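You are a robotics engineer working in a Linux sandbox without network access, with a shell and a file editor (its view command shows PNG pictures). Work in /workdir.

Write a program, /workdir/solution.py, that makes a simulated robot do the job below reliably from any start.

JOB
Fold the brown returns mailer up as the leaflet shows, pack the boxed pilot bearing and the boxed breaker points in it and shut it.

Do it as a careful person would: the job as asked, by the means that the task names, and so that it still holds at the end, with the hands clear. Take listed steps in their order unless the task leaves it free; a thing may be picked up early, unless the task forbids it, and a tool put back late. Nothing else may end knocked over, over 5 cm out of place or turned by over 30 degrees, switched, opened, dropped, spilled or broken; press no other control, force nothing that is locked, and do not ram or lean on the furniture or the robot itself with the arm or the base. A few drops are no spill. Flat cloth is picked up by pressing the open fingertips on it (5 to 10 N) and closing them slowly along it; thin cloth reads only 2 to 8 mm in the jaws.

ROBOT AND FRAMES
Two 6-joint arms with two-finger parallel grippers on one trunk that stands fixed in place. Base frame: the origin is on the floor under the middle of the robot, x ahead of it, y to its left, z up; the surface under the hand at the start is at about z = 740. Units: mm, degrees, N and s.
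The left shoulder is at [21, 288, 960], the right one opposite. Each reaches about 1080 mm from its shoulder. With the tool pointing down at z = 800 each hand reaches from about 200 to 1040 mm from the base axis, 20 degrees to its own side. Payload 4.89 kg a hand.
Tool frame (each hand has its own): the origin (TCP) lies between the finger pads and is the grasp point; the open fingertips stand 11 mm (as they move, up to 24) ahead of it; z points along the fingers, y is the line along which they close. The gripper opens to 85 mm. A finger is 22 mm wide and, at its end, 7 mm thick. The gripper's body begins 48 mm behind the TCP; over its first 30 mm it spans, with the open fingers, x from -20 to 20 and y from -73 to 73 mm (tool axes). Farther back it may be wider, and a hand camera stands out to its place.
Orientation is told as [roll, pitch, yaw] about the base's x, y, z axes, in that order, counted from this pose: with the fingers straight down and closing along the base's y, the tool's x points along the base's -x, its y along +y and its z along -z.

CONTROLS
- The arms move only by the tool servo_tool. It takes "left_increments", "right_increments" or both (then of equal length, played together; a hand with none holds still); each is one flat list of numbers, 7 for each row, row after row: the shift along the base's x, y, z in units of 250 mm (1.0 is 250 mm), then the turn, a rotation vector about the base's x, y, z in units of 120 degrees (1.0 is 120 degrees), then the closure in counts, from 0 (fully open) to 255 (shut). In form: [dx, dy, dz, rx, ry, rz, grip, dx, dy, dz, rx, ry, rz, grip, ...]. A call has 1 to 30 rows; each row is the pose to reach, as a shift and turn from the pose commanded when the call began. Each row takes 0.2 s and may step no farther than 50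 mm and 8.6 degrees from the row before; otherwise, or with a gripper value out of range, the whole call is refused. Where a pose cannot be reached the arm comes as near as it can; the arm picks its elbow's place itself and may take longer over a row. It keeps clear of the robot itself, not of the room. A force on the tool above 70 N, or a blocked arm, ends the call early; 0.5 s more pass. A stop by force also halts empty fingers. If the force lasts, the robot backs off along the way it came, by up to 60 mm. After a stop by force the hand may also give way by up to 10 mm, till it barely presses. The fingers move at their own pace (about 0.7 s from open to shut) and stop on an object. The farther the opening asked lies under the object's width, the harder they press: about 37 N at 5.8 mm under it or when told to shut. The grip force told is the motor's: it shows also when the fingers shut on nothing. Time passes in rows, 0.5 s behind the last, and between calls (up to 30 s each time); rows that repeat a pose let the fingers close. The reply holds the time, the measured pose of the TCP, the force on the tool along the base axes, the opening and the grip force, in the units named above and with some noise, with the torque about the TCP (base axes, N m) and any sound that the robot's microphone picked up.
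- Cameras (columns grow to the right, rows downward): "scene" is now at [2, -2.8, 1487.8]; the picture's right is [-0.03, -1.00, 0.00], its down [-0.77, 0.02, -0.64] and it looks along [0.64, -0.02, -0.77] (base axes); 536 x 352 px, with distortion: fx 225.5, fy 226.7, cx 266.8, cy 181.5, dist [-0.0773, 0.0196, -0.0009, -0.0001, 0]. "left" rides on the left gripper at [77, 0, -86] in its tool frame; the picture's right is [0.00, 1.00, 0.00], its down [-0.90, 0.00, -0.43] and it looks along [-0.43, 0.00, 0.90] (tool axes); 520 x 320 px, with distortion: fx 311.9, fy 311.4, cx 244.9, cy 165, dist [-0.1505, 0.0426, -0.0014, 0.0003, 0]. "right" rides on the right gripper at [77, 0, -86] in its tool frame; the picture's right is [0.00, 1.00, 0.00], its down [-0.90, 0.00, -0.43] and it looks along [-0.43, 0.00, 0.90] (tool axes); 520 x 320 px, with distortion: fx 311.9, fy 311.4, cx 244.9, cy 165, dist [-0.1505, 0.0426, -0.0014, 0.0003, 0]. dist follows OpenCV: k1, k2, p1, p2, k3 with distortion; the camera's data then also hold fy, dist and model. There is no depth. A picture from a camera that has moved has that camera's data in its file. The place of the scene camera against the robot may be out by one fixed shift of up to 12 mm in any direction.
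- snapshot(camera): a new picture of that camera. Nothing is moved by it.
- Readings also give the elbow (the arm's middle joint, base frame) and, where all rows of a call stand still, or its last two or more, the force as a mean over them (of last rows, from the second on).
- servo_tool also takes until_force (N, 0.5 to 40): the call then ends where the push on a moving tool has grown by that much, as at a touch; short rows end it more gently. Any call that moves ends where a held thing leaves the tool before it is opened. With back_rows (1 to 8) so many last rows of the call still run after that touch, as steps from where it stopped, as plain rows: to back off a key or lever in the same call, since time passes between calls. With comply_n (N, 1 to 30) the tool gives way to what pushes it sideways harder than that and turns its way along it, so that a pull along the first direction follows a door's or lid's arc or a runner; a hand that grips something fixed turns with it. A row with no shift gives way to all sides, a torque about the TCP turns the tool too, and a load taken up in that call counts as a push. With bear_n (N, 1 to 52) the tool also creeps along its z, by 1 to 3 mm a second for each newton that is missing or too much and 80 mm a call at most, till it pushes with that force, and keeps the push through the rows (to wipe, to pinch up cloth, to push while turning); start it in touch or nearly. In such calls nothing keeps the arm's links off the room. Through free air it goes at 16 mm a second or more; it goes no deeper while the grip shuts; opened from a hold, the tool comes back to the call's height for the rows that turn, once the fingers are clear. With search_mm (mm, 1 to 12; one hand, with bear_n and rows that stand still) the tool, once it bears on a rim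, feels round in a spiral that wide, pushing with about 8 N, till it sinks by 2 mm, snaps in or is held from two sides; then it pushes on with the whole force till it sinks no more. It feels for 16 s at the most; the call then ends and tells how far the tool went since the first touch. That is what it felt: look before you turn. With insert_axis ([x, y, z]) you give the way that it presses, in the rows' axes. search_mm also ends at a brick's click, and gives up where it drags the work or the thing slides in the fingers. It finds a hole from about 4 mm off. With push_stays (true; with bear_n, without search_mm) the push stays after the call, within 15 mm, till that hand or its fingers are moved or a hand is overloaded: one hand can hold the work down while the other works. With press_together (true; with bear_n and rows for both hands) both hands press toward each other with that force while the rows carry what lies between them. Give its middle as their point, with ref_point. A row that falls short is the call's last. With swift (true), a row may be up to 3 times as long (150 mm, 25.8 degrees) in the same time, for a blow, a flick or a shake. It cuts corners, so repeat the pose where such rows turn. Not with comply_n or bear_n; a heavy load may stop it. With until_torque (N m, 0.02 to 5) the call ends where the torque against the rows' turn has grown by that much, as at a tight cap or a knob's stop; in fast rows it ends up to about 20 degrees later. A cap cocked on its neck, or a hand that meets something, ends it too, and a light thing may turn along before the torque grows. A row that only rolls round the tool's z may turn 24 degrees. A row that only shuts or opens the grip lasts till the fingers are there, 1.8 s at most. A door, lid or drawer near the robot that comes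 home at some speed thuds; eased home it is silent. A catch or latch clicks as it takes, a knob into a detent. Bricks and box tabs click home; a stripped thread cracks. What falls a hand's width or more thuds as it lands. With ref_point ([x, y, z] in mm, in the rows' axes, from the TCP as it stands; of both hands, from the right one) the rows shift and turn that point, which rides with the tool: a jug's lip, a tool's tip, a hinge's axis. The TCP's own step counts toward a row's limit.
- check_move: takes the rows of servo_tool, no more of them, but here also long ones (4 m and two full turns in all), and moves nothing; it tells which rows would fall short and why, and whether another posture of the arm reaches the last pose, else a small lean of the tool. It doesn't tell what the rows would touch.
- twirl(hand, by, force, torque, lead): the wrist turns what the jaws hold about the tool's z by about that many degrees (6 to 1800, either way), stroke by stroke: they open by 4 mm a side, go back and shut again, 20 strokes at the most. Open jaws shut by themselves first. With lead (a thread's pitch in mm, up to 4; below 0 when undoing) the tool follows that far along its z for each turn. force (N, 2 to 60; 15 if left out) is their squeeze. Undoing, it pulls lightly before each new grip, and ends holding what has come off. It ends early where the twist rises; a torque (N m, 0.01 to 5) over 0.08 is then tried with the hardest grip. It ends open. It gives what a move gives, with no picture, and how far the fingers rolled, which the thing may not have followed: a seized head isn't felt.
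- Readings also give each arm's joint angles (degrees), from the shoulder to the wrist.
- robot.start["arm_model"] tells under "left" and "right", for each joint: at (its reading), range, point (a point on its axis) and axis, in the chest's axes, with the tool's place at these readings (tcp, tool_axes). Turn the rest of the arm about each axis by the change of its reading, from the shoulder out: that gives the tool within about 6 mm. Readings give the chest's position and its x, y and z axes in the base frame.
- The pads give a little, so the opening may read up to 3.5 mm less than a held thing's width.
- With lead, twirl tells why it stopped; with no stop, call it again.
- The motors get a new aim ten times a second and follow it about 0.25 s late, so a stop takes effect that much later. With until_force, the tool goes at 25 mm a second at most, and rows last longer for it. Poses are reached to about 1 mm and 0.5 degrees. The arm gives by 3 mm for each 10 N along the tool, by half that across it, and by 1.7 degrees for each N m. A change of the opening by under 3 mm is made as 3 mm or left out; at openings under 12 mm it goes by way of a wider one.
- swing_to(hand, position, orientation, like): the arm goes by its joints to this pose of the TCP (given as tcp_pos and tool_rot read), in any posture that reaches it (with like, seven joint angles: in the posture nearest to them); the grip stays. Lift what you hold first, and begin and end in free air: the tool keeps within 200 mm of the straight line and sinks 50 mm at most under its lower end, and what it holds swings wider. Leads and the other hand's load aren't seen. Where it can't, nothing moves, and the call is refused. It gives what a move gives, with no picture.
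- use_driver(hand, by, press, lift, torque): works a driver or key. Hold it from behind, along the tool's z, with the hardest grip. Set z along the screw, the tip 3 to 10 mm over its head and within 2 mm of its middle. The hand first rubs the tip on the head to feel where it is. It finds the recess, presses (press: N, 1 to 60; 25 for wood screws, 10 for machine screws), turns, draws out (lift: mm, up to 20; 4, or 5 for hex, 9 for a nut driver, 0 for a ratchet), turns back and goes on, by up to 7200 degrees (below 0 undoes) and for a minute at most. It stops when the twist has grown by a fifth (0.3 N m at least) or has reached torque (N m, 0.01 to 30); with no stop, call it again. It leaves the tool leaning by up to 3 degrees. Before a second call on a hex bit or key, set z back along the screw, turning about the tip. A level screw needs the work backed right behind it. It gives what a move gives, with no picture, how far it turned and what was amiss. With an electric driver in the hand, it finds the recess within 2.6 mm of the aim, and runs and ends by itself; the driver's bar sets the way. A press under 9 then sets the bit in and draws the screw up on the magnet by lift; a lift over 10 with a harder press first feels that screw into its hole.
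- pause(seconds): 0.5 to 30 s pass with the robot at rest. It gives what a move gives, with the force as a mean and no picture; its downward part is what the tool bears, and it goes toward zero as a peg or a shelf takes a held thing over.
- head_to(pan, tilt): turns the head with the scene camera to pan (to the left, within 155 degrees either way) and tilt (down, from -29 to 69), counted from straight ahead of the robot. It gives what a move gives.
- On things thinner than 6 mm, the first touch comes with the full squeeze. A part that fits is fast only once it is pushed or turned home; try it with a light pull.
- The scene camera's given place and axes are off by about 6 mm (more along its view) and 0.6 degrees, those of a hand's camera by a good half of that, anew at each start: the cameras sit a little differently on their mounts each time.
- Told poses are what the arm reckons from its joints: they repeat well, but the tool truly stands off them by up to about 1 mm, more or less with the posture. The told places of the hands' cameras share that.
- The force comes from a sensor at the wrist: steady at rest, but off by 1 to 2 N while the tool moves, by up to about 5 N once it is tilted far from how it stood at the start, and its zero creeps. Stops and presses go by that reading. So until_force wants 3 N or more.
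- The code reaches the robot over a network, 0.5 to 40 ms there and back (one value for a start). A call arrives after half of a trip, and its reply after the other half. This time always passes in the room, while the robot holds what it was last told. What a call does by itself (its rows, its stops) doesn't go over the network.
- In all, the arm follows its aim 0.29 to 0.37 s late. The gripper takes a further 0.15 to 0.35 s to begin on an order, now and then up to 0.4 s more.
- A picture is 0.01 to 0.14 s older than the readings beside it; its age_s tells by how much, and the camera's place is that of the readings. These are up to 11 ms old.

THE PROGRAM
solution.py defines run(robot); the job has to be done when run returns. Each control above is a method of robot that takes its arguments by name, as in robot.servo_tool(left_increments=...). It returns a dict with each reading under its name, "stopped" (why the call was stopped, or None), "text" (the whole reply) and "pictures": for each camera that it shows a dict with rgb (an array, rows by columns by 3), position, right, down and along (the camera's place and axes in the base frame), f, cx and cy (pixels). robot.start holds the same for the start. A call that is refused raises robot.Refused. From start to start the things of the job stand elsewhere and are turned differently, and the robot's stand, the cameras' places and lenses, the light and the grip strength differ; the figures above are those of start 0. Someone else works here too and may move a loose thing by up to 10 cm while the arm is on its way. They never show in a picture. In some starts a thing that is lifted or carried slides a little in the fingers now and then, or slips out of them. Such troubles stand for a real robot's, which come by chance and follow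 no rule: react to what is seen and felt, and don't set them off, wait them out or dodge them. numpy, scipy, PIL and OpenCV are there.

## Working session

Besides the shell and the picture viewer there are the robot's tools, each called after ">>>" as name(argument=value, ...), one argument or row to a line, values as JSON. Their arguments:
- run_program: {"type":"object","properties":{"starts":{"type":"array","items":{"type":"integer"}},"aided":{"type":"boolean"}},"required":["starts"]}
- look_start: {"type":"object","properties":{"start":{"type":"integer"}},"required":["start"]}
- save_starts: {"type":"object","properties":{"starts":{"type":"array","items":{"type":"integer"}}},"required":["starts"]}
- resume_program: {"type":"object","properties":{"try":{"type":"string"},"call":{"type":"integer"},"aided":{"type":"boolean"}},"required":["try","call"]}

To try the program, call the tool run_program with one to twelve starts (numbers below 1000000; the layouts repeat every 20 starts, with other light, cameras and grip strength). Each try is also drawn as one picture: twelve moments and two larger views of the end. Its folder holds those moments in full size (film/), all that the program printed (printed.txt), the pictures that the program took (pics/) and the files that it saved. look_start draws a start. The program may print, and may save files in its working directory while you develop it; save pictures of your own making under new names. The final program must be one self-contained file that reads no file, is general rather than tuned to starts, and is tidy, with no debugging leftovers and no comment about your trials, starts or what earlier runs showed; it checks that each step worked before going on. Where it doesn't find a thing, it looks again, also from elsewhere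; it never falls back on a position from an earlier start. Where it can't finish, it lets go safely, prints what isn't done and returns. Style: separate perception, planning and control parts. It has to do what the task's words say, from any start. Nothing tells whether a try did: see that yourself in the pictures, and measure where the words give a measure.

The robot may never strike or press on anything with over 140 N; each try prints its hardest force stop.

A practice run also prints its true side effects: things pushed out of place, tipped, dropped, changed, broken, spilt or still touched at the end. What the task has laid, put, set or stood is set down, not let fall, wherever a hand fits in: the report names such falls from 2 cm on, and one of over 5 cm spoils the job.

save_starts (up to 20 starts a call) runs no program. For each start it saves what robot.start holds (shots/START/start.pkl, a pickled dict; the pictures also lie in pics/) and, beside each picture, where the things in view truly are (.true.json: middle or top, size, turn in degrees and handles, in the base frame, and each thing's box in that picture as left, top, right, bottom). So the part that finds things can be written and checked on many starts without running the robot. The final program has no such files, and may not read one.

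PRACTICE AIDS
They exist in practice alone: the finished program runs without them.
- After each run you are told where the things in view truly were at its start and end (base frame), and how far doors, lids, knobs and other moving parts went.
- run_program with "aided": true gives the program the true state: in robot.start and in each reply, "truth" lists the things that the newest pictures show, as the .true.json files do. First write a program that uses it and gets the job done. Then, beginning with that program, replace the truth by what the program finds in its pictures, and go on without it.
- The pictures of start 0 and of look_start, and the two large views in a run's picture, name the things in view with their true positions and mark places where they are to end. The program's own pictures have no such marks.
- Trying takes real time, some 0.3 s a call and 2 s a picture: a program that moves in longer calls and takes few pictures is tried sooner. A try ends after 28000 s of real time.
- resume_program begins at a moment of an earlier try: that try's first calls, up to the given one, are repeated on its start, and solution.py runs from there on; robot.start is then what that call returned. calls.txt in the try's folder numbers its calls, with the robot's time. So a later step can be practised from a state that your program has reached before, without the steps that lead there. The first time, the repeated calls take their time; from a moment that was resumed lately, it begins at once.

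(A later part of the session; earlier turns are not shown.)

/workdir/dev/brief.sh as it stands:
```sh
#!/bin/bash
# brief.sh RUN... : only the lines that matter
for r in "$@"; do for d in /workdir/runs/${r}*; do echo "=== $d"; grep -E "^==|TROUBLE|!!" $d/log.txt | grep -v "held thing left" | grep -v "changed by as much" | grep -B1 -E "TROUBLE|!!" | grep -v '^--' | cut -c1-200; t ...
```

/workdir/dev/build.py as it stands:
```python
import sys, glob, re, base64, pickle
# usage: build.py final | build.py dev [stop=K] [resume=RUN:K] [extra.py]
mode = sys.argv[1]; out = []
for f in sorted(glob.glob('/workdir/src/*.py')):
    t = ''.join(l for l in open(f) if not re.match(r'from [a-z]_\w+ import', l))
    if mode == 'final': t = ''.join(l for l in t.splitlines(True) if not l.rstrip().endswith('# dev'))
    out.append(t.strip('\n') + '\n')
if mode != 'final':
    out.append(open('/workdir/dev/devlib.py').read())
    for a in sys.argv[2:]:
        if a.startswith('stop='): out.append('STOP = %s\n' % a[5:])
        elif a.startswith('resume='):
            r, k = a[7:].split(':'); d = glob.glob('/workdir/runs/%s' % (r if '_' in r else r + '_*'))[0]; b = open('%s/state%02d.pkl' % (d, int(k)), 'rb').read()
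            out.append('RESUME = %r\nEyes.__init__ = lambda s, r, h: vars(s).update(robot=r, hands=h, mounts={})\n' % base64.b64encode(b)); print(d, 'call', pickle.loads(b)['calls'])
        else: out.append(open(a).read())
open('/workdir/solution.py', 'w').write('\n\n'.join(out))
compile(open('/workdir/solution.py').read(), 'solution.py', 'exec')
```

```bash
cd /workdir && dev/brief.sh 078; grep -c slid runs/078_start16*/log.txt; sed -n '1,400p' solution.py
```

```text
=== /workdir/runs/078_start160
PRINT The mailer is folded, packed and shut.
=== /workdir/runs/078_start161
PRINT The mailer is folded, packed and shut.
=== /workdir/runs/078_start162
PRINT The mailer is folded, packed and shut.
=== /workdir/runs/078_start163
PRINT The mailer is folded, packed and shut.
runs/078_start160/log.txt:0
runs/078_start161/log.txt:0
runs/078_start162/log.txt:0
runs/078_start163/log.txt:0
"""Folds the returns mailer, packs the two boxed parts into it and shuts it."""
import re
from dataclasses import dataclass, field, replace
from functools import cached_property
from itertools import product, takewhile

import cv2
import numpy as np
from scipy import ndimage
from scipy.optimize import least_squares
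from scipy.spatial import KDTree
from scipy.spatial.transform import Rotation

# ======================================================================================
# Geometry (mm and degrees)
# ======================================================================================


def vec(*values):
    return np.array(values, float)


EX, EY, EZ = vec(1, 0, 0), vec(0, 1, 0), vec(0, 0, 1)
TOOL_DOWN = np.diag([-1.0, 1.0, -1.0])
SIDES = {"left": 1, "right": -1}
OTHER = {"left": "right", "right": "left"}
TABLE = 740.0


def unit(v):
    return v / np.linalg.norm(v)


def sind(angle):
    return np.sin(np.radians(angle))


def cosd(angle):
    return np.cos(np.radians(angle))


def wrap(angle, period=360.0):
    return (angle + period / 2) % period - period / 2


def turn(axis, angle):
    return Rotation.from_rotvec(unit(np.asarray(axis, float)) * np.radians(angle)).as_matrix()


def ramp(value, start, end):
    """0 up to `start`, 1 from `end` on, linear between."""
    return float(np.clip((value - start) / (end - start), 0.0, 1.0))


def sweep(start, end, step):
    """Values from just after `start` up to `end`, at most `step` apart."""
    count = max(1, int(np.ceil(abs(end - start) / step)))
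    return np.linspace(start, end, count + 1)[1:]


@dataclass(frozen=True)
class Frame:
    """A place and a set of axes (the columns of `axes`) in the base frame."""

    origin: np.ndarray
    axes: np.ndarray

    @staticmethod
    def flat(x, y, z, yaw):
        return Frame(vec(x, y, z), turn(EZ, yaw))

    @property
    def yaw(self):
        return float(np.degrees(np.arctan2(self.axes[1, 0], self.axes[0, 0])))

    def at(self, *point):
        return self.origin + self.axes @ vec(*point)

    def place(self, points):
        return self.origin + np.asarray(points, float) @ self.axes.T

    def local(self, points):
        return (np.asarray(points, float) - self.origin) @ self.axes

    def near(self, other, distance, angle, period=360.0):
        close = np.linalg.norm((self.origin - other.origin)[:2]) < distance
        return close and abs(wrap(self.yaw - other.yaw, period)) < angle

    def child(self, origin, axes):
        return Frame(self.place(origin), self.axes @ axes)


@dataclass(frozen=True)
class Pose:
    """A tool pose with the opening of the jaws."""

    position: np.ndarray
    axes: np.ndarray
    opening: float

    def moved(self, shift):
        return replace(self, position=self.position + shift)

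    def backed(self, distance):
        return self.moved(-distance * self.axes[:, 2])

    def opened(self, opening):
        return replace(self, opening=opening)


def tool_axes(pointing, camera_side):
    """Tool axes with the fingers along `pointing` and the camera toward `camera_side`."""
    z = unit(pointing)
    x = unit(camera_side - z * (camera_side @ z))
    return np.column_stack([x, np.cross(z, x), z])


def tip_length(opening):
    """How far the fingertips stand ahead of the TCP: the fingers swing on links."""
    return float(np.sqrt(57.5**2 - (opening / 2 - 5.7) ** 2) - 33.1)


def tip_pose(point, axes, opening, x=0.0, y=0.0):
    """The pose that puts the spot (x, y) of the fingertips' plane at `point`."""
    return Pose(point - axes @ vec(x, y, tip_length(opening)), axes, opening)


# --------------------------------------------------------------------------------------
# The mailer as a tree of hinged panels.  Mailer frame: origin on the table under the
# middle of the floor, X toward the lid, Y to the left.  Panel frame: origin on its
# crease, x from the crease to the free edge, z out of the face that ends up inside.
# --------------------------------------------------------------------------------------

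CARD = 3.0
HALF_DEPTH = 51.5
HALF_WIDTH = 88.3
WALL = 63.0
WALL_HALF = 84.9
WALL_TOP = 6.8
INNER_WALL = 61.5
EAR = 47.2
LID = 99.1
LID_HALF = 77.0
WING = 53.9
TUCK = 57.6


@dataclass(frozen=True)
class Panel:
    parent: str
    hinge: tuple
    heading: float
    outline: np.ndarray


def both_halves(half):
    """The outline whose half at y >= 0 is given, from the crease outward."""
    half = np.array(half, float)
    return np.vstack([half * [1, -1], half[::-1]])


def rounded(centre, radius, start, end, count=5):
    return [(centre[0] + radius * cosd(a), centre[1] + radius * sind(a)) for a in np.linspace(start, end, count)]


def build_panels():
    def flipped(points, sign):
        points = np.array(points, float) * [1, -sign]
        return points if sign < 0 else points[::-1]

    ear = [(0, 1.8), (41.2, 1.8), (EAR, 7.8), (EAR, 45.2), (23, 59.4), (0, 60.8)]
    wing = [(0, 3.4), (8, 4.4), (17, 7.9), (26, 13.9), (35, 21.7), (44, 32.5), (53, 45), (WING, 74.4), (0, 93.3)]
    notch = rounded((WALL, 0), 10, 90, 170)
    tuck = [(0, 72)] + rounded((TUCK - 20, 52), 20, 90, 0)
    panels = {
        "floor": Panel("", (0, 0), 0, both_halves([(-HALF_DEPTH, HALF_WIDTH), (HALF_DEPTH, HALF_WIDTH)])),
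        "front": Panel("floor", (-HALF_DEPTH, 0), 180, both_halves([(0, WALL_HALF), (WALL, WALL_HALF)] + notch)),
        "back": Panel("floor", (HALF_DEPTH, 0), 0, both_halves([(0, WALL_HALF), (WALL, WALL_HALF)])),
        "lid": Panel("back", (WALL, 0), 0, both_halves([(0, LID_HALF), (LID, LID_HALF)])),
        "tuck": Panel("lid", (LID, 0), 0, both_halves(tuck)),
    }
    for side, s in SIDES.items():
        panels[side + " front ear"] = Panel("front", (0, -s * WALL_HALF), -s * 90, flipped(ear, -s))
        panels[side + " back ear"] = Panel("back", (0, s * WALL_HALF), s * 90, flipped(ear, s))
        panels[side + " wing"] = Panel("lid", (0, s * LID_HALF), s * 90, flipped(wing, s))
        panels[side + " outer"] = Panel("floor", (0, s * HALF_WIDTH), s * 90, both_halves([(0, 52.6), (WALL, 52.6)]))
        panels[side + " top"] = Panel(side + " outer", (WALL, 0), 0, both_halves([(0, 48.4), (WALL_TOP, 48.4)]))
        panels[side + " inner"] = Panel(side + " top", (WALL_TOP, 0), 0, both_halves([(0, 48.4), (INNER_WALL, 45.6)]))
    return panels


PANELS = build_panels()
SLABS = {
    name: np.vstack([np.insert(panel.outline, 2, face * CARD / 2, axis=1) for face in (-1, 1)])
    for name, panel in PANELS.items()
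}


@dataclass(frozen=True)
class Mailer:
    """Where the mailer lies and how far each crease is folded."""

    frame: Frame
    angles: dict = field(default_factory=dict)

    def angle(self, name):
        return self.angles.get(name, 0.0)

    def folded(self, changes):
        return Mailer(self.frame, {**self.angles, **changes})

    def placed(self, x, y, yaw):
        return Mailer(Frame.flat(x, y, TABLE, yaw), self.angles)

    def outside(self, point):
        """How far a point lies beyond the walls, seen from above; below 0 within them."""
        return float((np.abs(self.frame.local(point)[:2]) - (HALF_DEPTH, HALF_WIDTH)).max())

    def panel(self, name):
        part = PANELS[name]
        if not part.parent:
            return self.frame.child(vec(0, 0, CARD / 2), np.eye(3))
        c, s = cosd(part.heading), sind(part.heading)
        ca, sa = cosd(self.angle(name)), sind(self.angle(name))
        axes = np.array([[c * ca, -s, -c * sa], [s * ca, c, -s * sa], [sa, 0.0, ca]])
        return self.panel(part.parent).child(vec(*part.hinge, 0), axes)


def bends(name, angles):
    """Shapes of the mailer that differ in one crease."""
    return [{name: angle} for angle in angles]


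def side_shape(side, outer, top, inner):
    return {side + " outer": outer, side + " top": top, side + " inner": inner}


def side_shapes(side):
    """The shapes that a side flap may have: rolled into a double wall, or sprung open."""
    curls = ((0, 0), (25, 0), (53, 30), (53, 55))
    sprung = [side_shape(side, outer, *curl) for outer in (0, 25, 50) for curl in curls]
    return [side_shape(side, 90, 90, 90), *sprung]


def rest_angle(folded_to):
    """Where a crease comes to rest after it has been folded so far."""
    return max(0.0, 0.6 * (folded_to - 15.0))


# --------------------------------------------------------------------------------------
# The parts and the table
# --------------------------------------------------------------------------------------


@dataclass(frozen=True)
class Part:
    """A boxed part: its colour and its sizes (length, width, height) on each face."""

    name: str
    colour: str
    stances: tuple


BEARING = Part("boxed pilot bearing", "blue", ((52, 52, 19), (52, 19, 52)))
POINTS = Part("boxed breaker points", "yellow", ((56, 36, 18), (56, 18, 36), (36, 18, 56)))
PARTS = (POINTS, BEARING)


@dataclass(frozen=True)
class Box:
    """A block about the origin of `frame`."""

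    frame: Frame
    size: tuple

    @property
    def corners(self):
        return self.frame.place(np.array(list(product((-0.5, 0.5), repeat=3))) * self.size)


CELL = 5.0
GRID = np.stack(np.meshgrid(np.arange(250, 1150, CELL), np.arange(-650, 651, CELL), TABLE, indexing="ij"), -1)[:, :, 0]


def grid_cell(points):
    return np.clip(np.rint((points - GRID[0, 0])[..., :2] / CELL).astype(int), 0, np.array(GRID.shape[:2]) - 1)


@dataclass(frozen=True)
class Table:
    """The table's front edge, where the leaflet begins, and each grid cell's distance from all that is not table."""

    front: float
    back: float
    room: np.ndarray


# ======================================================================================
# Perception: colours, outlines and the camera mounts
# ======================================================================================

CAMERAS = ("scene", "left", "right")
MOUNT_SPREAD = {"scene": vec(8, 8, 10, 0.6, 0.6, 0.6), "left": vec(3, 3, 4, 0.4, 0.4, 0.4)}
MOUNT_SPREAD["right"] = MOUNT_SPREAD["left"]
GLARE = 197


def sample(image, pixels, blank=0):
    """The image's values at the given (column, row) places, `blank` outside it."""
    column, row = np.moveaxis(np.rint(np.clip(pixels, -9, 9999)).astype(int), -1, 0)
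    inside = (row >= 0) & (row < image.shape[0]) & (column >= 0) & (column < image.shape[1])
    return np.where(inside, image[row * inside, column * inside], blank)


class Picture:
    """A picture with its pixels sorted by colour.  `kind` is +1 on card, -1 on the table and 0 elsewhere."""

    def __init__(self, camera, data, mounts):
        self.camera, self.mounts = camera, mounts
        axes = np.column_stack([data["right"], data["down"], data["along"]]).astype(float)
        self.told = Frame(vec(*data["position"]), axes)
        self.focal, self.centre, self.lens = vec(data["f"], data["fy"]), vec(data["cx"], data["cy"]), vec(*data["dist"])
        self.rgb = np.asarray(data["rgb"], np.float32)
        self.smooth = cv2.GaussianBlur(self.rgb, (0, 0), 0.8)
        logs = np.log(self.smooth + 4.0)
        self.tint = logs[..., ::2] - logs[..., 1:2]

    def sort(self, table_tint):
        """Sort the pixels by how their red and blue shares differ from those of the table."""
        level = self.smooth[..., 0]
        for radius in (0.14, 0.1, 0.1):
            near = (np.abs(self.tint - table_tint) < radius).all(-1) & (level < GLARE)
            if near.mean() > 0.03:
                table_tint = np.median(self.tint[near], axis=0)
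        red, blue = np.moveaxis(self.tint - table_tint, -1, 0)
        plain = (blue > -0.36) & (blue < 0.15)
        card = (plain & (red > 0.16) & (level > 48)) | (level > GLARE)
        table = plain & ~card & (np.abs(red) < 0.18) & (self.smooth[..., 1] > 14)
        self.kind = card.astype(np.int8) - table.astype(np.int8)
        self.colours = {"yellow": (level > 30) & (blue < -0.36), "blue": (self.smooth[..., 2] > 30) & (blue > 0.4)}
        self.hidden = np.zeros(level.shape, bool)
        return self

    def hide_fingers(self, tool):
        """Blank out the fingers of the hand that carries the camera."""
        inner, tip = tool.opening / 2 - 2, tip_length(tool.opening) + 3
        corners = [(x, y, tip) for x in (-14, 14) for y in (inner, inner + 14)]
        corners += [(x, y, -45) for x in (-20, 20) for y in (inner, inner + 36)]
        for side in (-1, 1):
            self.hidden |= self.cover([Frame(tool.position, tool.axes).place(np.array(corners) * [1, side, 1])])
        self.kind[self.hidden] = 0

    def keep_to(self, table):
        """Trust the colour of card only in front of the table top: the floor and the leaflet look much the same."""
        x, y, _ = np.moveaxis(self.on_level(np.dstack(np.indices(self.kind.shape)[::-1]), TABLE), -1, 0)
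        self.kind[(self.kind > 0) & ((x < table.front + 10) | (x > table.back) | (np.abs(y) > 560))] = 0

    def cover(self, solids):
        """The pixels that these convex solids, each given by its corners, cover."""
        mask = np.zeros(self.kind.shape, np.uint8)
        for corners in solids:
            pixels = np.clip(self.project(corners), -3000, 3000)
            cv2.fillConvexPoly(mask, cv2.convexHull((pixels * 8).astype(np.int32)), 1, shift=3)
        return mask > 0

    @property
    def frame(self):
        mount = self.mounts[self.camera]
        return self.told.child(mount[:3], Rotation.from_rotvec(mount[3:], degrees=True).as_matrix())

    def project(self, points):
        local = self.frame.local(points)
        flat = local[..., :2] / np.maximum(local[..., 2:], 15.0)
        x, y = np.moveaxis(flat, -1, 0)
        k1, k2, p1, p2, k3 = self.lens
        r2 = np.minimum(x * x + y * y, 4.0)
        skew = np.stack([2 * p1 * x * y + p2 * (r2 + 2 * x * x), p1 * (r2 + 2 * y * y) + 2 * p2 * x * y], -1)
        return (flat * (1 + r2 * (k1 + r2 * (k2 + r2 * k3)))[..., None] + skew) * self.focal + self.centre

    def on_level(self, pixels, height):
        """The points at this height that are seen at `pixels`."""
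        lens = np.array([[self.focal[0], 0, self.centre[0]], [0, self.focal[1], self.centre[1]], [0, 0, 1]])
        flat = cv2.undistortPoints(np.reshape(pixels, (-1, 1, 2)).astype(float), lens, self.lens)[:, 0]
        rays = np.insert(flat, 2, 1.0, axis=1) @ self.frame.axes.T
        points = self.frame.origin + rays * (height - self.frame.origin[2]) / np.minimum(rays[:, 2:], -0.01)
        return points.reshape(*np.shape(pixels)[:-1], 3)

    @cached_property
    def edges(self):
        """Where card meets table, to a fraction of a pixel, with the normals that point to the table."""
        card = (self.kind > 0).astype(np.uint8)
        soft = cv2.GaussianBlur(card.astype(np.float32), (0, 0), 1.3)
        rows, columns = np.nonzero(card > cv2.erode(card, cv2.getStructuringElement(cv2.MORPH_CROSS, (3, 3))))
        normals = -np.column_stack([cv2.Sobel(soft, -1, *order)[rows, columns] for order in ((1, 0), (0, 1))])
        normals /= np.maximum(np.linalg.norm(normals, axis=1, keepdims=True), 1e-6)
        points = np.column_stack([columns, rows]) + 0.5 * normals
        clean = np.ones(len(points), bool)
        for distance in (2.5, 3.5):
            clean &= sample(self.kind, points - distance * normals) > 0
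            clean &= sample(self.kind, points + distance * normals) < 0
```

View /workdir/runs/078_start160/film.png

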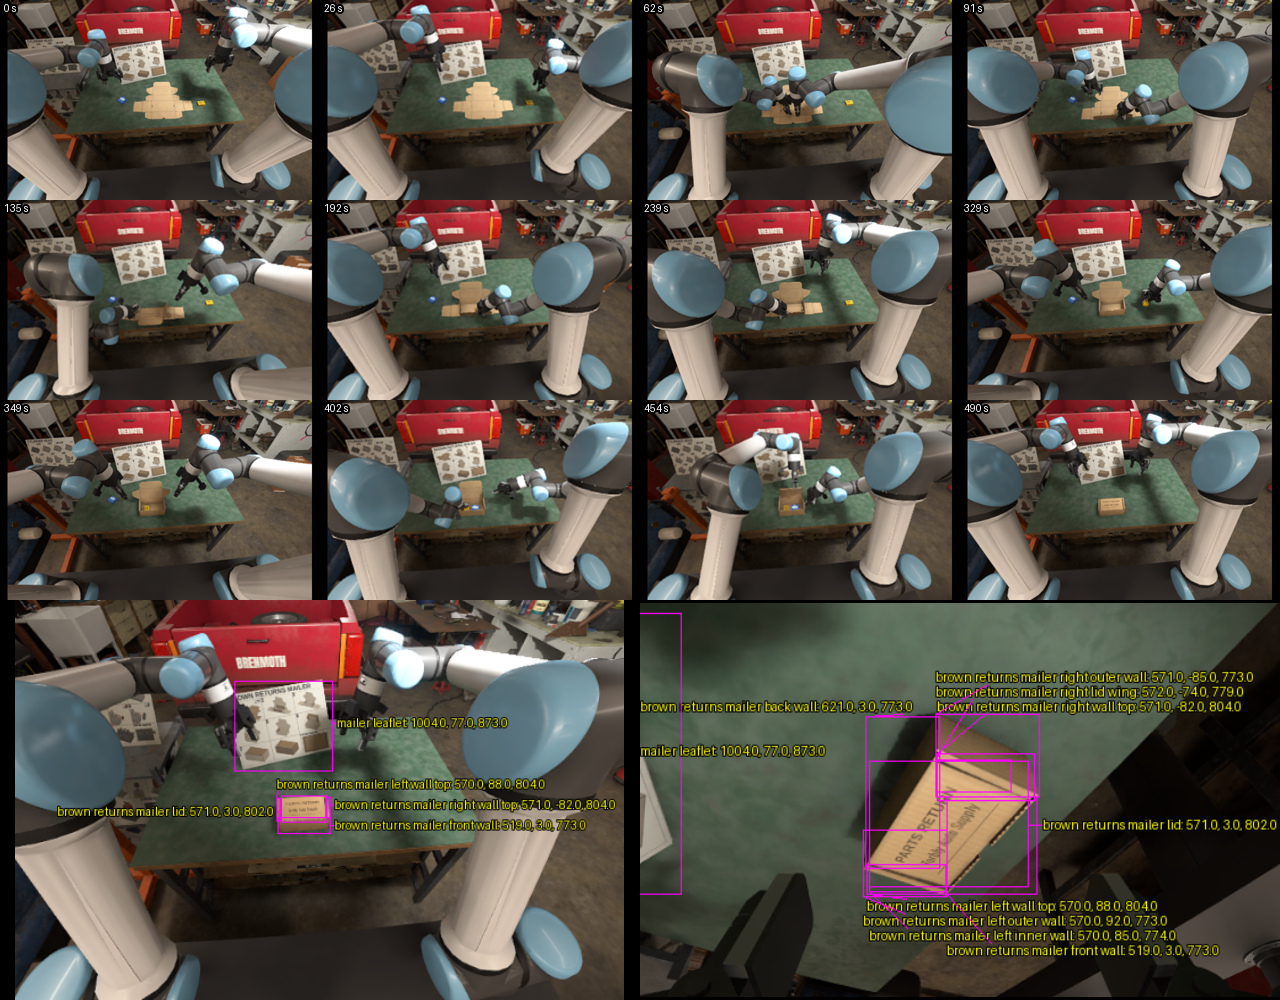

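```bash
cd /workdir && python3 dev/build.py final && sed -n '400,800p' solution.py
```

```text
            clean &= sample(self.kind, points + distance * normals) < 0
        points, normals = points[clean], normals[clean]
        steps = np.linspace(-3, 3, 13)
        columns, rows = np.moveaxis(points[:, None] + steps[:, None] * normals[:, None], -1, 0)
        profile = np.stack([ndimage.map_coordinates(self.rgb[..., c], [rows, columns], order=1) for c in range(3)], -1)
        contrast = profile[:, :1] - profile[:, -1:]
        share = ((profile - profile[:, -1:]) * contrast).sum(-1) / np.maximum((contrast**2).sum(-1), 1.0)
        shift = 0.5 * (np.clip(share, 0, 1).sum(1) - 0.5) - 3.0
        return points + shift[:, None] * normals, normals


# --------------------------------------------------------------------------------------
# The mailer's outline in pictures
# --------------------------------------------------------------------------------------


def rim_samples(outline, spacing=6.0):
    """Points along a counter-clockwise outline, and their outward normals."""
    points, normals = [], []
    for a, b in zip(outline, np.roll(outline, -1, axis=0)):
        count = int(np.linalg.norm(b - a) / spacing + 0.5)
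        points += [(*(a + (b - a) * (k + 0.5) / count), 0) for k in range(count)]
        normals += [unit(vec(b[1] - a[1], a[0] - b[0], 0)) for _ in range(count)]
    return np.array(points), np.array(normals)


RIMS = {name: rim_samples(panel.outline) for name, panel in PANELS.items()}


def rims(mailer):
    """The rim points of all panels with the normals of the rim and of the face there."""
    parts = []
    for name, (points, normals) in RIMS.items():
        panel = mailer.panel(name)
        parts.append((panel.place(points), normals @ panel.axes.T, np.tile(panel.axes[:, 2], (len(points), 1))))
    return [np.vstack(column) for column in zip(*parts)]


def silhouette(mailer, picture):
    return picture.cover([mailer.panel(name).place(slab) for name, slab in SLABS.items()])


def coverage(mailer, pictures):
    """How much more card than table the mailer would cover, in square millimetres."""
    total = 0.0
    for picture in pictures:
        scale = np.linalg.norm(mailer.frame.origin - picture.frame.origin) / picture.focal[0]
        total += picture.kind[silhouette(mailer, picture)].sum(dtype=int) * scale**2
    return total


class Outline:
    """Those rim points of the mailer that form its outline in one picture."""

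    def __init__(self, mailer, picture):
        points, normals, faces = rims(mailer)
        sight = picture.frame.origin - points
        corner = -np.sign((sight * normals).sum(1) * (sight * faces).sum(1))[:, None]
        points = points + corner * faces * CARD / 2
        pixels = picture.project(points)
        across = (picture.project(points + np.cross(faces, normals)) - pixels)[:, ::-1] * [1, -1]
        across *= np.sign(((picture.project(points + normals + corner * faces) - pixels) * across).sum(1))[:, None]
        across /= np.maximum(np.linalg.norm(across, axis=1, keepdims=True), 1e-9)
        depth = picture.frame.local(points)[:, 2]
        self.index = np.flatnonzero(~sample(silhouette(mailer, picture), pixels + 2.5 * across, True) & (depth > 40))
        self.picture, self.corner = picture, corner[self.index]
        self.points, self.pixels, self.across = points[self.index], pixels[self.index], across[self.index]
        self.scale = picture.focal[0] / depth[self.index]

    def pair(self, reach):
        """Give each point its nearest edge, weighted down where that lies over `reach` millimetres off."""
        points, normals = self.picture.edges
        self.goal, self.weight = self.pixels, np.zeros(len(self.pixels))
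        if len(points) and len(self.pixels):
            _, nearest = KDTree(np.hstack([points, 10 * normals])).query(np.hstack([self.pixels, 10 * self.across]))
            self.goal = points[nearest]
            gap = (np.linalg.norm(self.goal - self.pixels, axis=1) - 0.4) / np.maximum(reach * self.scale, 0.8)
            alike = (normals[nearest] * self.across).sum(1) > 0.8
            self.weight = alike * np.clip(1 - (gap / 2) ** 2, 0, 1)
        return self

    def errors(self, points, faces, bloom):
        pixels = self.picture.project(points[self.index] + self.corner * faces[self.index] * CARD / 2)
        return self.weight * (((pixels - self.goal) * self.across).sum(1) + bloom)

    def votes(self):
        """How many points lie on an edge, and how many have table within or card beyond them."""
        reach = (2.5 + 2.5 * self.scale)[:, None] * self.across
        within, beyond = (sample(self.picture.kind, self.pixels + side * reach) for side in (-1, 1))
        wrong = (within < 0) | (beyond > 0)
        right = self.pair(1.5).weight > 0.3
        return right.sum(), (wrong & ~right).sum()


def fit_mailer(guess, pictures, creases=(), cameras=()):
    """Move the mailer, the named creases and the named cameras till the outlines lie on the edges."""
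    mounts = pictures[0].mounts
    spread = np.concatenate(
        [vec(30, 30, 15), np.full(len(creases), 12.0), np.full(len(pictures), 0.3), *[MOUNT_SPREAD[c] for c in cameras]]
    )

    def apply(values):
        pose, bends, blooms, errors = np.split(values * spread, np.cumsum([3, len(creases), len(pictures)]))
        mounts.update(zip(cameras, errors.reshape(-1, 6)))
        frame = Frame.flat(*guess.frame.origin + vec(*pose[:2], 0), guess.frame.yaw + pose[2])
        return Mailer(frame, guess.angles).folded({c: guess.angle(c) + b for c, b in zip(creases, bends)}), blooms

    def errors(values, outlines):
        mailer, blooms = apply(values)
        points, _, faces = rims(mailer)
        return np.concatenate([values] + [o.errors(points, faces, bloom) for o, bloom in zip(outlines, blooms)])

    values = np.concatenate([np.zeros(len(spread) - 6 * len(cameras)), *[mounts[c] for c in cameras]]) / spread
    for reach in (14, 10, 7, 5, 3.5, 2.5, 1.5, 1.5):
        outlines = [Outline(apply(values)[0], picture).pair(reach) for picture in pictures]
        now = errors(values, outlines)
        slopes = np.column_stack([errors(values + d, outlines) - now for d in 0.01 * np.eye(len(values))]) / 0.01
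        values = values - np.linalg.lstsq(slopes, now, rcond=None)[0]
    return apply(values)[0]


def calibrate(by_scene, pictures, scene):
    """Settle the camera mounts on the flat mailer, which the scene camera alone places at `by_scene`."""
    by_hands = fit_mailer(search_mailer(by_scene, pictures, 72.0, 0.0), pictures)
    scene.mounts["scene"][:3] += (by_hands.frame.origin - by_scene.frame.origin) @ scene.told.axes
    return fit_mailer(by_hands, [*pictures, scene], cameras=CAMERAS)


def agreement(mailer, pictures):
    """The share of the visible outline that the pictures bear out; 0 if little of it is seen."""
    right, wrong = np.sum([Outline(mailer, picture).votes() for picture in pictures], axis=0)
    return right / (right + wrong) if right >= 25 else 0.0


def clearly_better(mailer, rival, pictures):
    return coverage(mailer, pictures) > coverage(rival, pictures) + 400


def best_shape(mailer, shapes, pictures):
    """The mailer with whichever of these sets of crease angles covers most card, if that is clearly more."""
    best = max(map(mailer.folded, shapes), key=lambda option: coverage(option, pictures))
    return best if clearly_better(best, mailer, pictures) else mailer


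def fit_creases(guess, pictures, creases):
    """As `fit_mailer`, but a crease goes far from the guess only where the pictures clearly show that."""
    found = fit_mailer(guess, pictures, creases)

    def borne_out(name):
        near = abs(found.angle(name) - guess.angle(name)) < 10
        return near or clearly_better(found, found.folded({name: guess.angle(name)}), pictures)

    kept = [name for name in creases if borne_out(name)]
    return found if len(kept) == len(creases) else fit_mailer(guess, pictures, kept)


def search_mailer(guess, pictures, shift, swing):
    """The best place for the mailer's shape within `shift` millimetres and `swing` degrees of the guess."""
    steps = np.arange(-shift, shift + 1, 12.0)
    offsets = np.stack(np.meshgrid(steps, steps, [0.0]), -1).reshape(-1, 1, 3)
    turns = np.arange(-swing, swing + 1, 6.0)
    scores = np.zeros((len(turns), len(offsets)))
    for row, angle in zip(scores, turns):
        mailer = Mailer(Frame.flat(*guess.frame.origin, guess.frame.yaw + angle), guess.angles)
        for picture in pictures:
            outline = Outline(mailer, picture)
            points, outward = outline.points[::3], outline.across[::3] @ picture.frame.axes[:, :2].T
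            for side in (-1, 1):
                row -= side * sample(picture.kind, picture.project(points + side * 11 * outward + offsets)).sum(1)
    best_turn, best_offset = np.unravel_index(scores.argmax(), scores.shape)
    frame = Frame.flat(*guess.frame.origin + offsets[best_offset, 0], guess.frame.yaw + turns[best_turn])
    return Mailer(frame, guess.angles)


def locate_mailer(guess, pictures, creases=(), shapes=(), shift=132.0, swing=48.0):
    """The mailer where the pictures show it, near the guess or farther off; None if they do not.

    `creases` may have sprung a little, and `shapes` are other shapes that it may have.
    """

    def settle(start):
        found = fit_creases(start, pictures, creases)
        return fit_creases(best_shape(found, shapes, pictures), pictures, creases) if shapes else found

    near = settle(guess)
    share = agreement(near, pictures)
    if share < 0.8:
        far = settle(search_mailer(guess, pictures, shift, swing))
        if agreement(far, pictures) > share + 0.05:
            near, share = far, agreement(far, pictures)
    return near if share > 0.55 else None


# --------------------------------------------------------------------------------------
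# The boxed parts and the table
# --------------------------------------------------------------------------------------

COMPASS = np.array([(cosd(a), sind(a)) for a in range(0, 360, 10)]).T


def fit_part(part, hull, picture, level):
    """The resting pose of the part that best fills the hull of pixels, and the misfit in millimetres."""
    seen = (hull @ COMPASS).max(0) + 0.3
    middle = picture.on_level(hull.mean(0), level + 10)
    scale = np.linalg.norm(middle - picture.frame.origin) / picture.focal[0]

    def errors(values, size):
        box = Box(Frame.flat(*values[:2], level + size[2] / 2, values[2]), size)
        return scale * ((picture.project(box.corners) @ COMPASS).max(0) - seen + values[3])

    fits, limit = [], vec(np.inf, np.inf, np.inf, 1.5)
    for penalty, size in zip((0.0, 0.3, 0.3), part.stances):
        for yaw in (0, 45, 90, 135):
            start = vec(*middle[:2], yaw, 0)
            fit = least_squares(errors, start, bounds=(-limit, limit), loss="soft_l1", args=(size,), max_nfev=25)
            box = Box(Frame.flat(*fit.x[:2], level + size[2] / 2, fit.x[2]), size)
            fits.append((np.abs(fit.fun).mean() + penalty * max(scale, 1.0), box))
    misfit, box = min(fits, key=lambda fit: fit[0])
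    return box, misfit / max(scale, 1.0)


def find_part(part, picture, mailer):
    """The part as it lies on the table or on the mailer's flaps, or None if the picture does not show it."""
    carton = ndimage.binary_dilation(silhouette(mailer, picture), iterations=2)
    coloured = picture.colours[part.colour] & ~picture.hidden
    mask = coloured
    # The print cuts a box's colour into pieces, up to some 6 mm apart.
    bridge = max(1, round(3.0 * picture.focal[0] / (picture.frame.origin[2] - TABLE)))
    if part.colour == "yellow":
        # In glare the yellow box is as pale as the card.
        mask = ndimage.binary_opening(coloured | ((picture.kind > 0) & ~carton), iterations=1)
        mask &= ~ndimage.binary_fill_holes(ndimage.binary_dilation(picture.colours["blue"], iterations=bridge + 1))
    count, labels = cv2.connectedComponents(ndimage.binary_dilation(mask, iterations=bridge).astype(np.uint8))
    found = []
    for label in np.flatnonzero(np.bincount(labels[mask], minlength=count) > 30):
        hull = cv2.convexHull(np.argwhere(mask & (labels == label))[:, ::-1].astype(np.int32))[:, 0]
        place = picture.on_level(hull.mean(0), TABLE + 10)
        area = cv2.contourArea(hull) * (np.linalg.norm(place - picture.frame.origin) / picture.focal[0]) ** 2
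        inside = cv2.fillConvexPoly(np.zeros(mask.shape, np.uint8), hull, 1) > 0
        ring = ndimage.binary_dilation(inside, iterations=6) & ~ndimage.binary_dilation(inside, iterations=3)
        if 500 < area < 6500 and ((picture.kind < 0) | carton)[ring].mean() > 0.55:
            box, misfit = fit_part(part, hull.astype(float), picture, TABLE)
            if misfit < 2.0:
                found.append((misfit - coloured[inside].mean(), box))
    return min(found, key=lambda entry: entry[0])[1] if found else None


def map_table(picture, mailer):
    """The free table top, taking the mailer and small loose things for free."""
    free = (picture.kind < 0) | ndimage.binary_dilation(silhouette(mailer, picture), iterations=3)
    free = ndimage.binary_fill_holes(ndimage.binary_closing(free, iterations=2))
    cells, bare = sample(free, picture.project(GRID), False), sample(picture.kind, picture.project(GRID)) < 0
    x, y = GRID[:, 0, 0], GRID[0, :, 1]
    front = np.median(x[ndimage.binary_opening(bare).argmax(0)][np.abs(y) < 400])
    cells &= (x >= front)[:, None]
    blocked = ~cells & (x > front + 200)[:, None]
    back = np.percentile(np.where(blocked.any(0), x[blocked.argmax(0)], x[-1])[np.abs(y) < 130], 10)
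    return Table(front, back, ndimage.distance_transform_edt(np.pad(cells, 1))[1:-1, 1:-1] * CELL)


class Eyes:
    """The three cameras, with what is known of the errors of their mounts."""

    def __init__(self, robot, hands):
        self.robot, self.hands, self.table = robot, hands, None
        self.mounts = {camera: np.zeros(6) for camera in CAMERAS}
        first = Picture("scene", robot.start["pictures"]["scene"], self.mounts)
        ahead = GRID[(np.abs(GRID[..., 0] - 660) < 130) & (np.abs(GRID[..., 1]) < 500)]
        self.table_tint = vec(*[np.nanmedian(sample(first.tint[..., c], first.project(ahead), np.nan)) for c in (0, 1)])

    def take(self, *cameras):
        pictures = []
        for camera in cameras:
            data = self.robot.snapshot(camera=camera)["pictures"][camera]
            picture = Picture(camera, data, self.mounts).sort(self.table_tint)
            if camera in SIDES:
                picture.hide_fingers(self.hands.measured(camera))
            if self.table:
                picture.keep_to(self.table)
            pictures.append(picture)
        return pictures


# ======================================================================================
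# Planning: tool paths from the mailer's geometry
# ======================================================================================

SHUT = 0.0
PAD_HALF = 11.0
PAD_THICK = 7.0
LIFT_OPENING = 60.0
ITEM_TIP_HEIGHT = 5.5
CAMERA_PLACE = vec(77, 0, -86)
CAMERA_TILT = 25.5
FRONT_CORNER, REAR_CORNER = 125.0, 62.0


def view_pose(target, out, tilt, distance):
    """The open hand with its camera `distance` from the target, `tilt` off the vertical toward `out`."""
    axes = tool_axes(-EZ * cosd(tilt - CAMERA_TILT) - out * sind(tilt - CAMERA_TILT), out)
    return Pose(target + distance * (EZ * cosd(tilt) + out * sind(tilt)) - axes @ CAMERA_PLACE, axes, 85.0)


def survey_poses(mailer, hand):
    """Two views of the flat mailer, a quarter turn apart, from which a camera's mount can be told."""
    middle, out = mailer.frame.at(70, 0, 0), SIDES[hand] * EY
    return view_pose(middle + 140 * out, -EX, 25, 340), view_pose(middle * [1, 0.5, 1] + 40 * out, out, 33, 470)


def peek_pose(mailer, hand):
    """Looking into the open box from above."""
    return view_pose(mailer.frame.at(0, 0, 20), mailer.frame.axes @ vec(-cosd(30), SIDES[hand] * sind(30), 0), 12, 350)


def watch_pose(mailer, hand, bearing=FRONT_CORNER):
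    """Clear of the mailer in any state, and looking at it from a corner on the hand's own side."""
    out = mailer.frame.axes @ vec(cosd(bearing), SIDES[hand] * sind(bearing), 0)
    return view_pose(mailer.frame.at(10, SIDES[hand] * 15, 40), out, 42, 400)


# --------------------------------------------------------------------------------------
# Room on the table
# --------------------------------------------------------------------------------------


def stations(table):
    """How far ahead the mailer is to lie while flat, while its back wall is raised, and from then on."""
    flat = min(table.back - 285, max(560, table.front + 135))
    return flat, min(flat, max(540, table.front + 45)), max(570, table.front + 70)


def drag_path(mailer, x):
    """Places that take the flat mailer to the middle and turn it straight where it is farthest from the leaflet."""
    (x0, y0, _), yaw = mailer.frame.origin, mailer.frame.yaw
    shares = np.linspace(0, 1, 13)[1:]
    legs = [(ramp(s, 0, 0.6), ramp(s, 0.3, 1)) if x < x0 else (ramp(s, 0.3, 1), ramp(s, 0, 0.6)) for s in shares]
    return [mailer.placed(x0 + (x - x0) * shift, y0 * (1 - shift), yaw * (1 - swing)) for shift, swing in legs]


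def work_area(mailer, table):
    """For each grid cell, its distance from all that the mailer and the low hands will sweep over."""
    flat, near, work = stations(table)
    places = [mailer, *drag_path(mailer, flat), mailer.placed(near, 0, 0)]
    shapes = [m.panel(name).place(slab) for m in places for name, slab in SLABS.items()]
    for x, size in ((work, (90, 740, 1)), (work + 50, (400, 480, 1))):
        shapes.append(Box(Frame.flat(x, 0, TABLE, 0), size).corners)
    free = np.ones(GRID.shape[:2], np.uint8)
    for corners in shapes:
        cv2.fillConvexPoly(free, cv2.convexHull(grid_cell(corners)[:, ::-1].astype(np.int32)), 0)
    return ndimage.distance_transform_edt(free) * CELL


def parking_spot(box, area, table, others):
    """The nearest free spot on the part's own side that lies well outside the work area."""
    good = (area > 60) & (table.room > 70) & (GRID[..., 0] < 800) & (GRID[..., 1] * box.frame.origin[1] > 0)
    for other in others:
        good &= np.linalg.norm(GRID - other.frame.origin, axis=-1) > 110
    spots = GRID[good]
    return spots[np.linalg.norm(spots - box.frame.origin, axis=1).argmin()] if len(spots) else None


# --------------------------------------------------------------------------------------
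# Poses on the mailer
# --------------------------------------------------------------------------------------


def drag_pose(mailer, hand, height):
    """The shut fingertips flat over the hand's own side flap."""
    s = SIDES[hand]
    return tip_pose(mailer.frame.at(0, s * 122, CARD + height), tool_axes(-EZ, s * mailer.frame.axes[:, 1]), SHUT)


def drag_stroke(mailer, x):
    """The first stretch of the drag path, and the longer one for the fingertips, which creep on the card."""

    def place(m):
        return vec(*m.frame.origin[:2], m.frame.yaw)

    stretch = [m for m in drag_path(mailer, x) if m.frame.near(mailer.frame, 110, 32)]
    return stretch[-1], [mailer.placed(*place(mailer) + 1.2 * (place(m) - place(mailer))) for m in stretch]


def grip_pose(panel, point, slant, opening, camera_side):
    """Jaws astride a panel with the fingertips at `point` of it (once they are shut).

    The fingers come from the panel's free edge, slanted toward its +y by `slant`;
    the camera lies on the side of the panel's y that `camera_side` (+1 or -1) gives.
    """
    outward = panel.axes @ vec(cosd(slant), sind(slant), 0)
    across = panel.axes @ vec(-sind(slant), cosd(slant), 0)
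    axes = tool_axes(-outward, camera_side * across)
    return tip_pose(panel.at(*point, 0), axes, SHUT).opened(opening)


def edge_pose(mailer, name, point, angle, camera_side):
    """The far pad of the open jaws against the edge of a flap that is raised by `angle`."""
    outward, along, up = mailer.folded({name: 0.0}).panel(name).axes.T
    lean = 4.0 + 0.5 * angle
    axes = tool_axes(-up * cosd(lean) - outward * sind(lean), camera_side * along)
    far = np.sign(axes[:, 1] @ outward) * LIFT_OPENING / 2
    return tip_pose(mailer.folded({name: angle}).panel(name).at(*point, -CARD / 2), axes, LIFT_OPENING, y=far)
```

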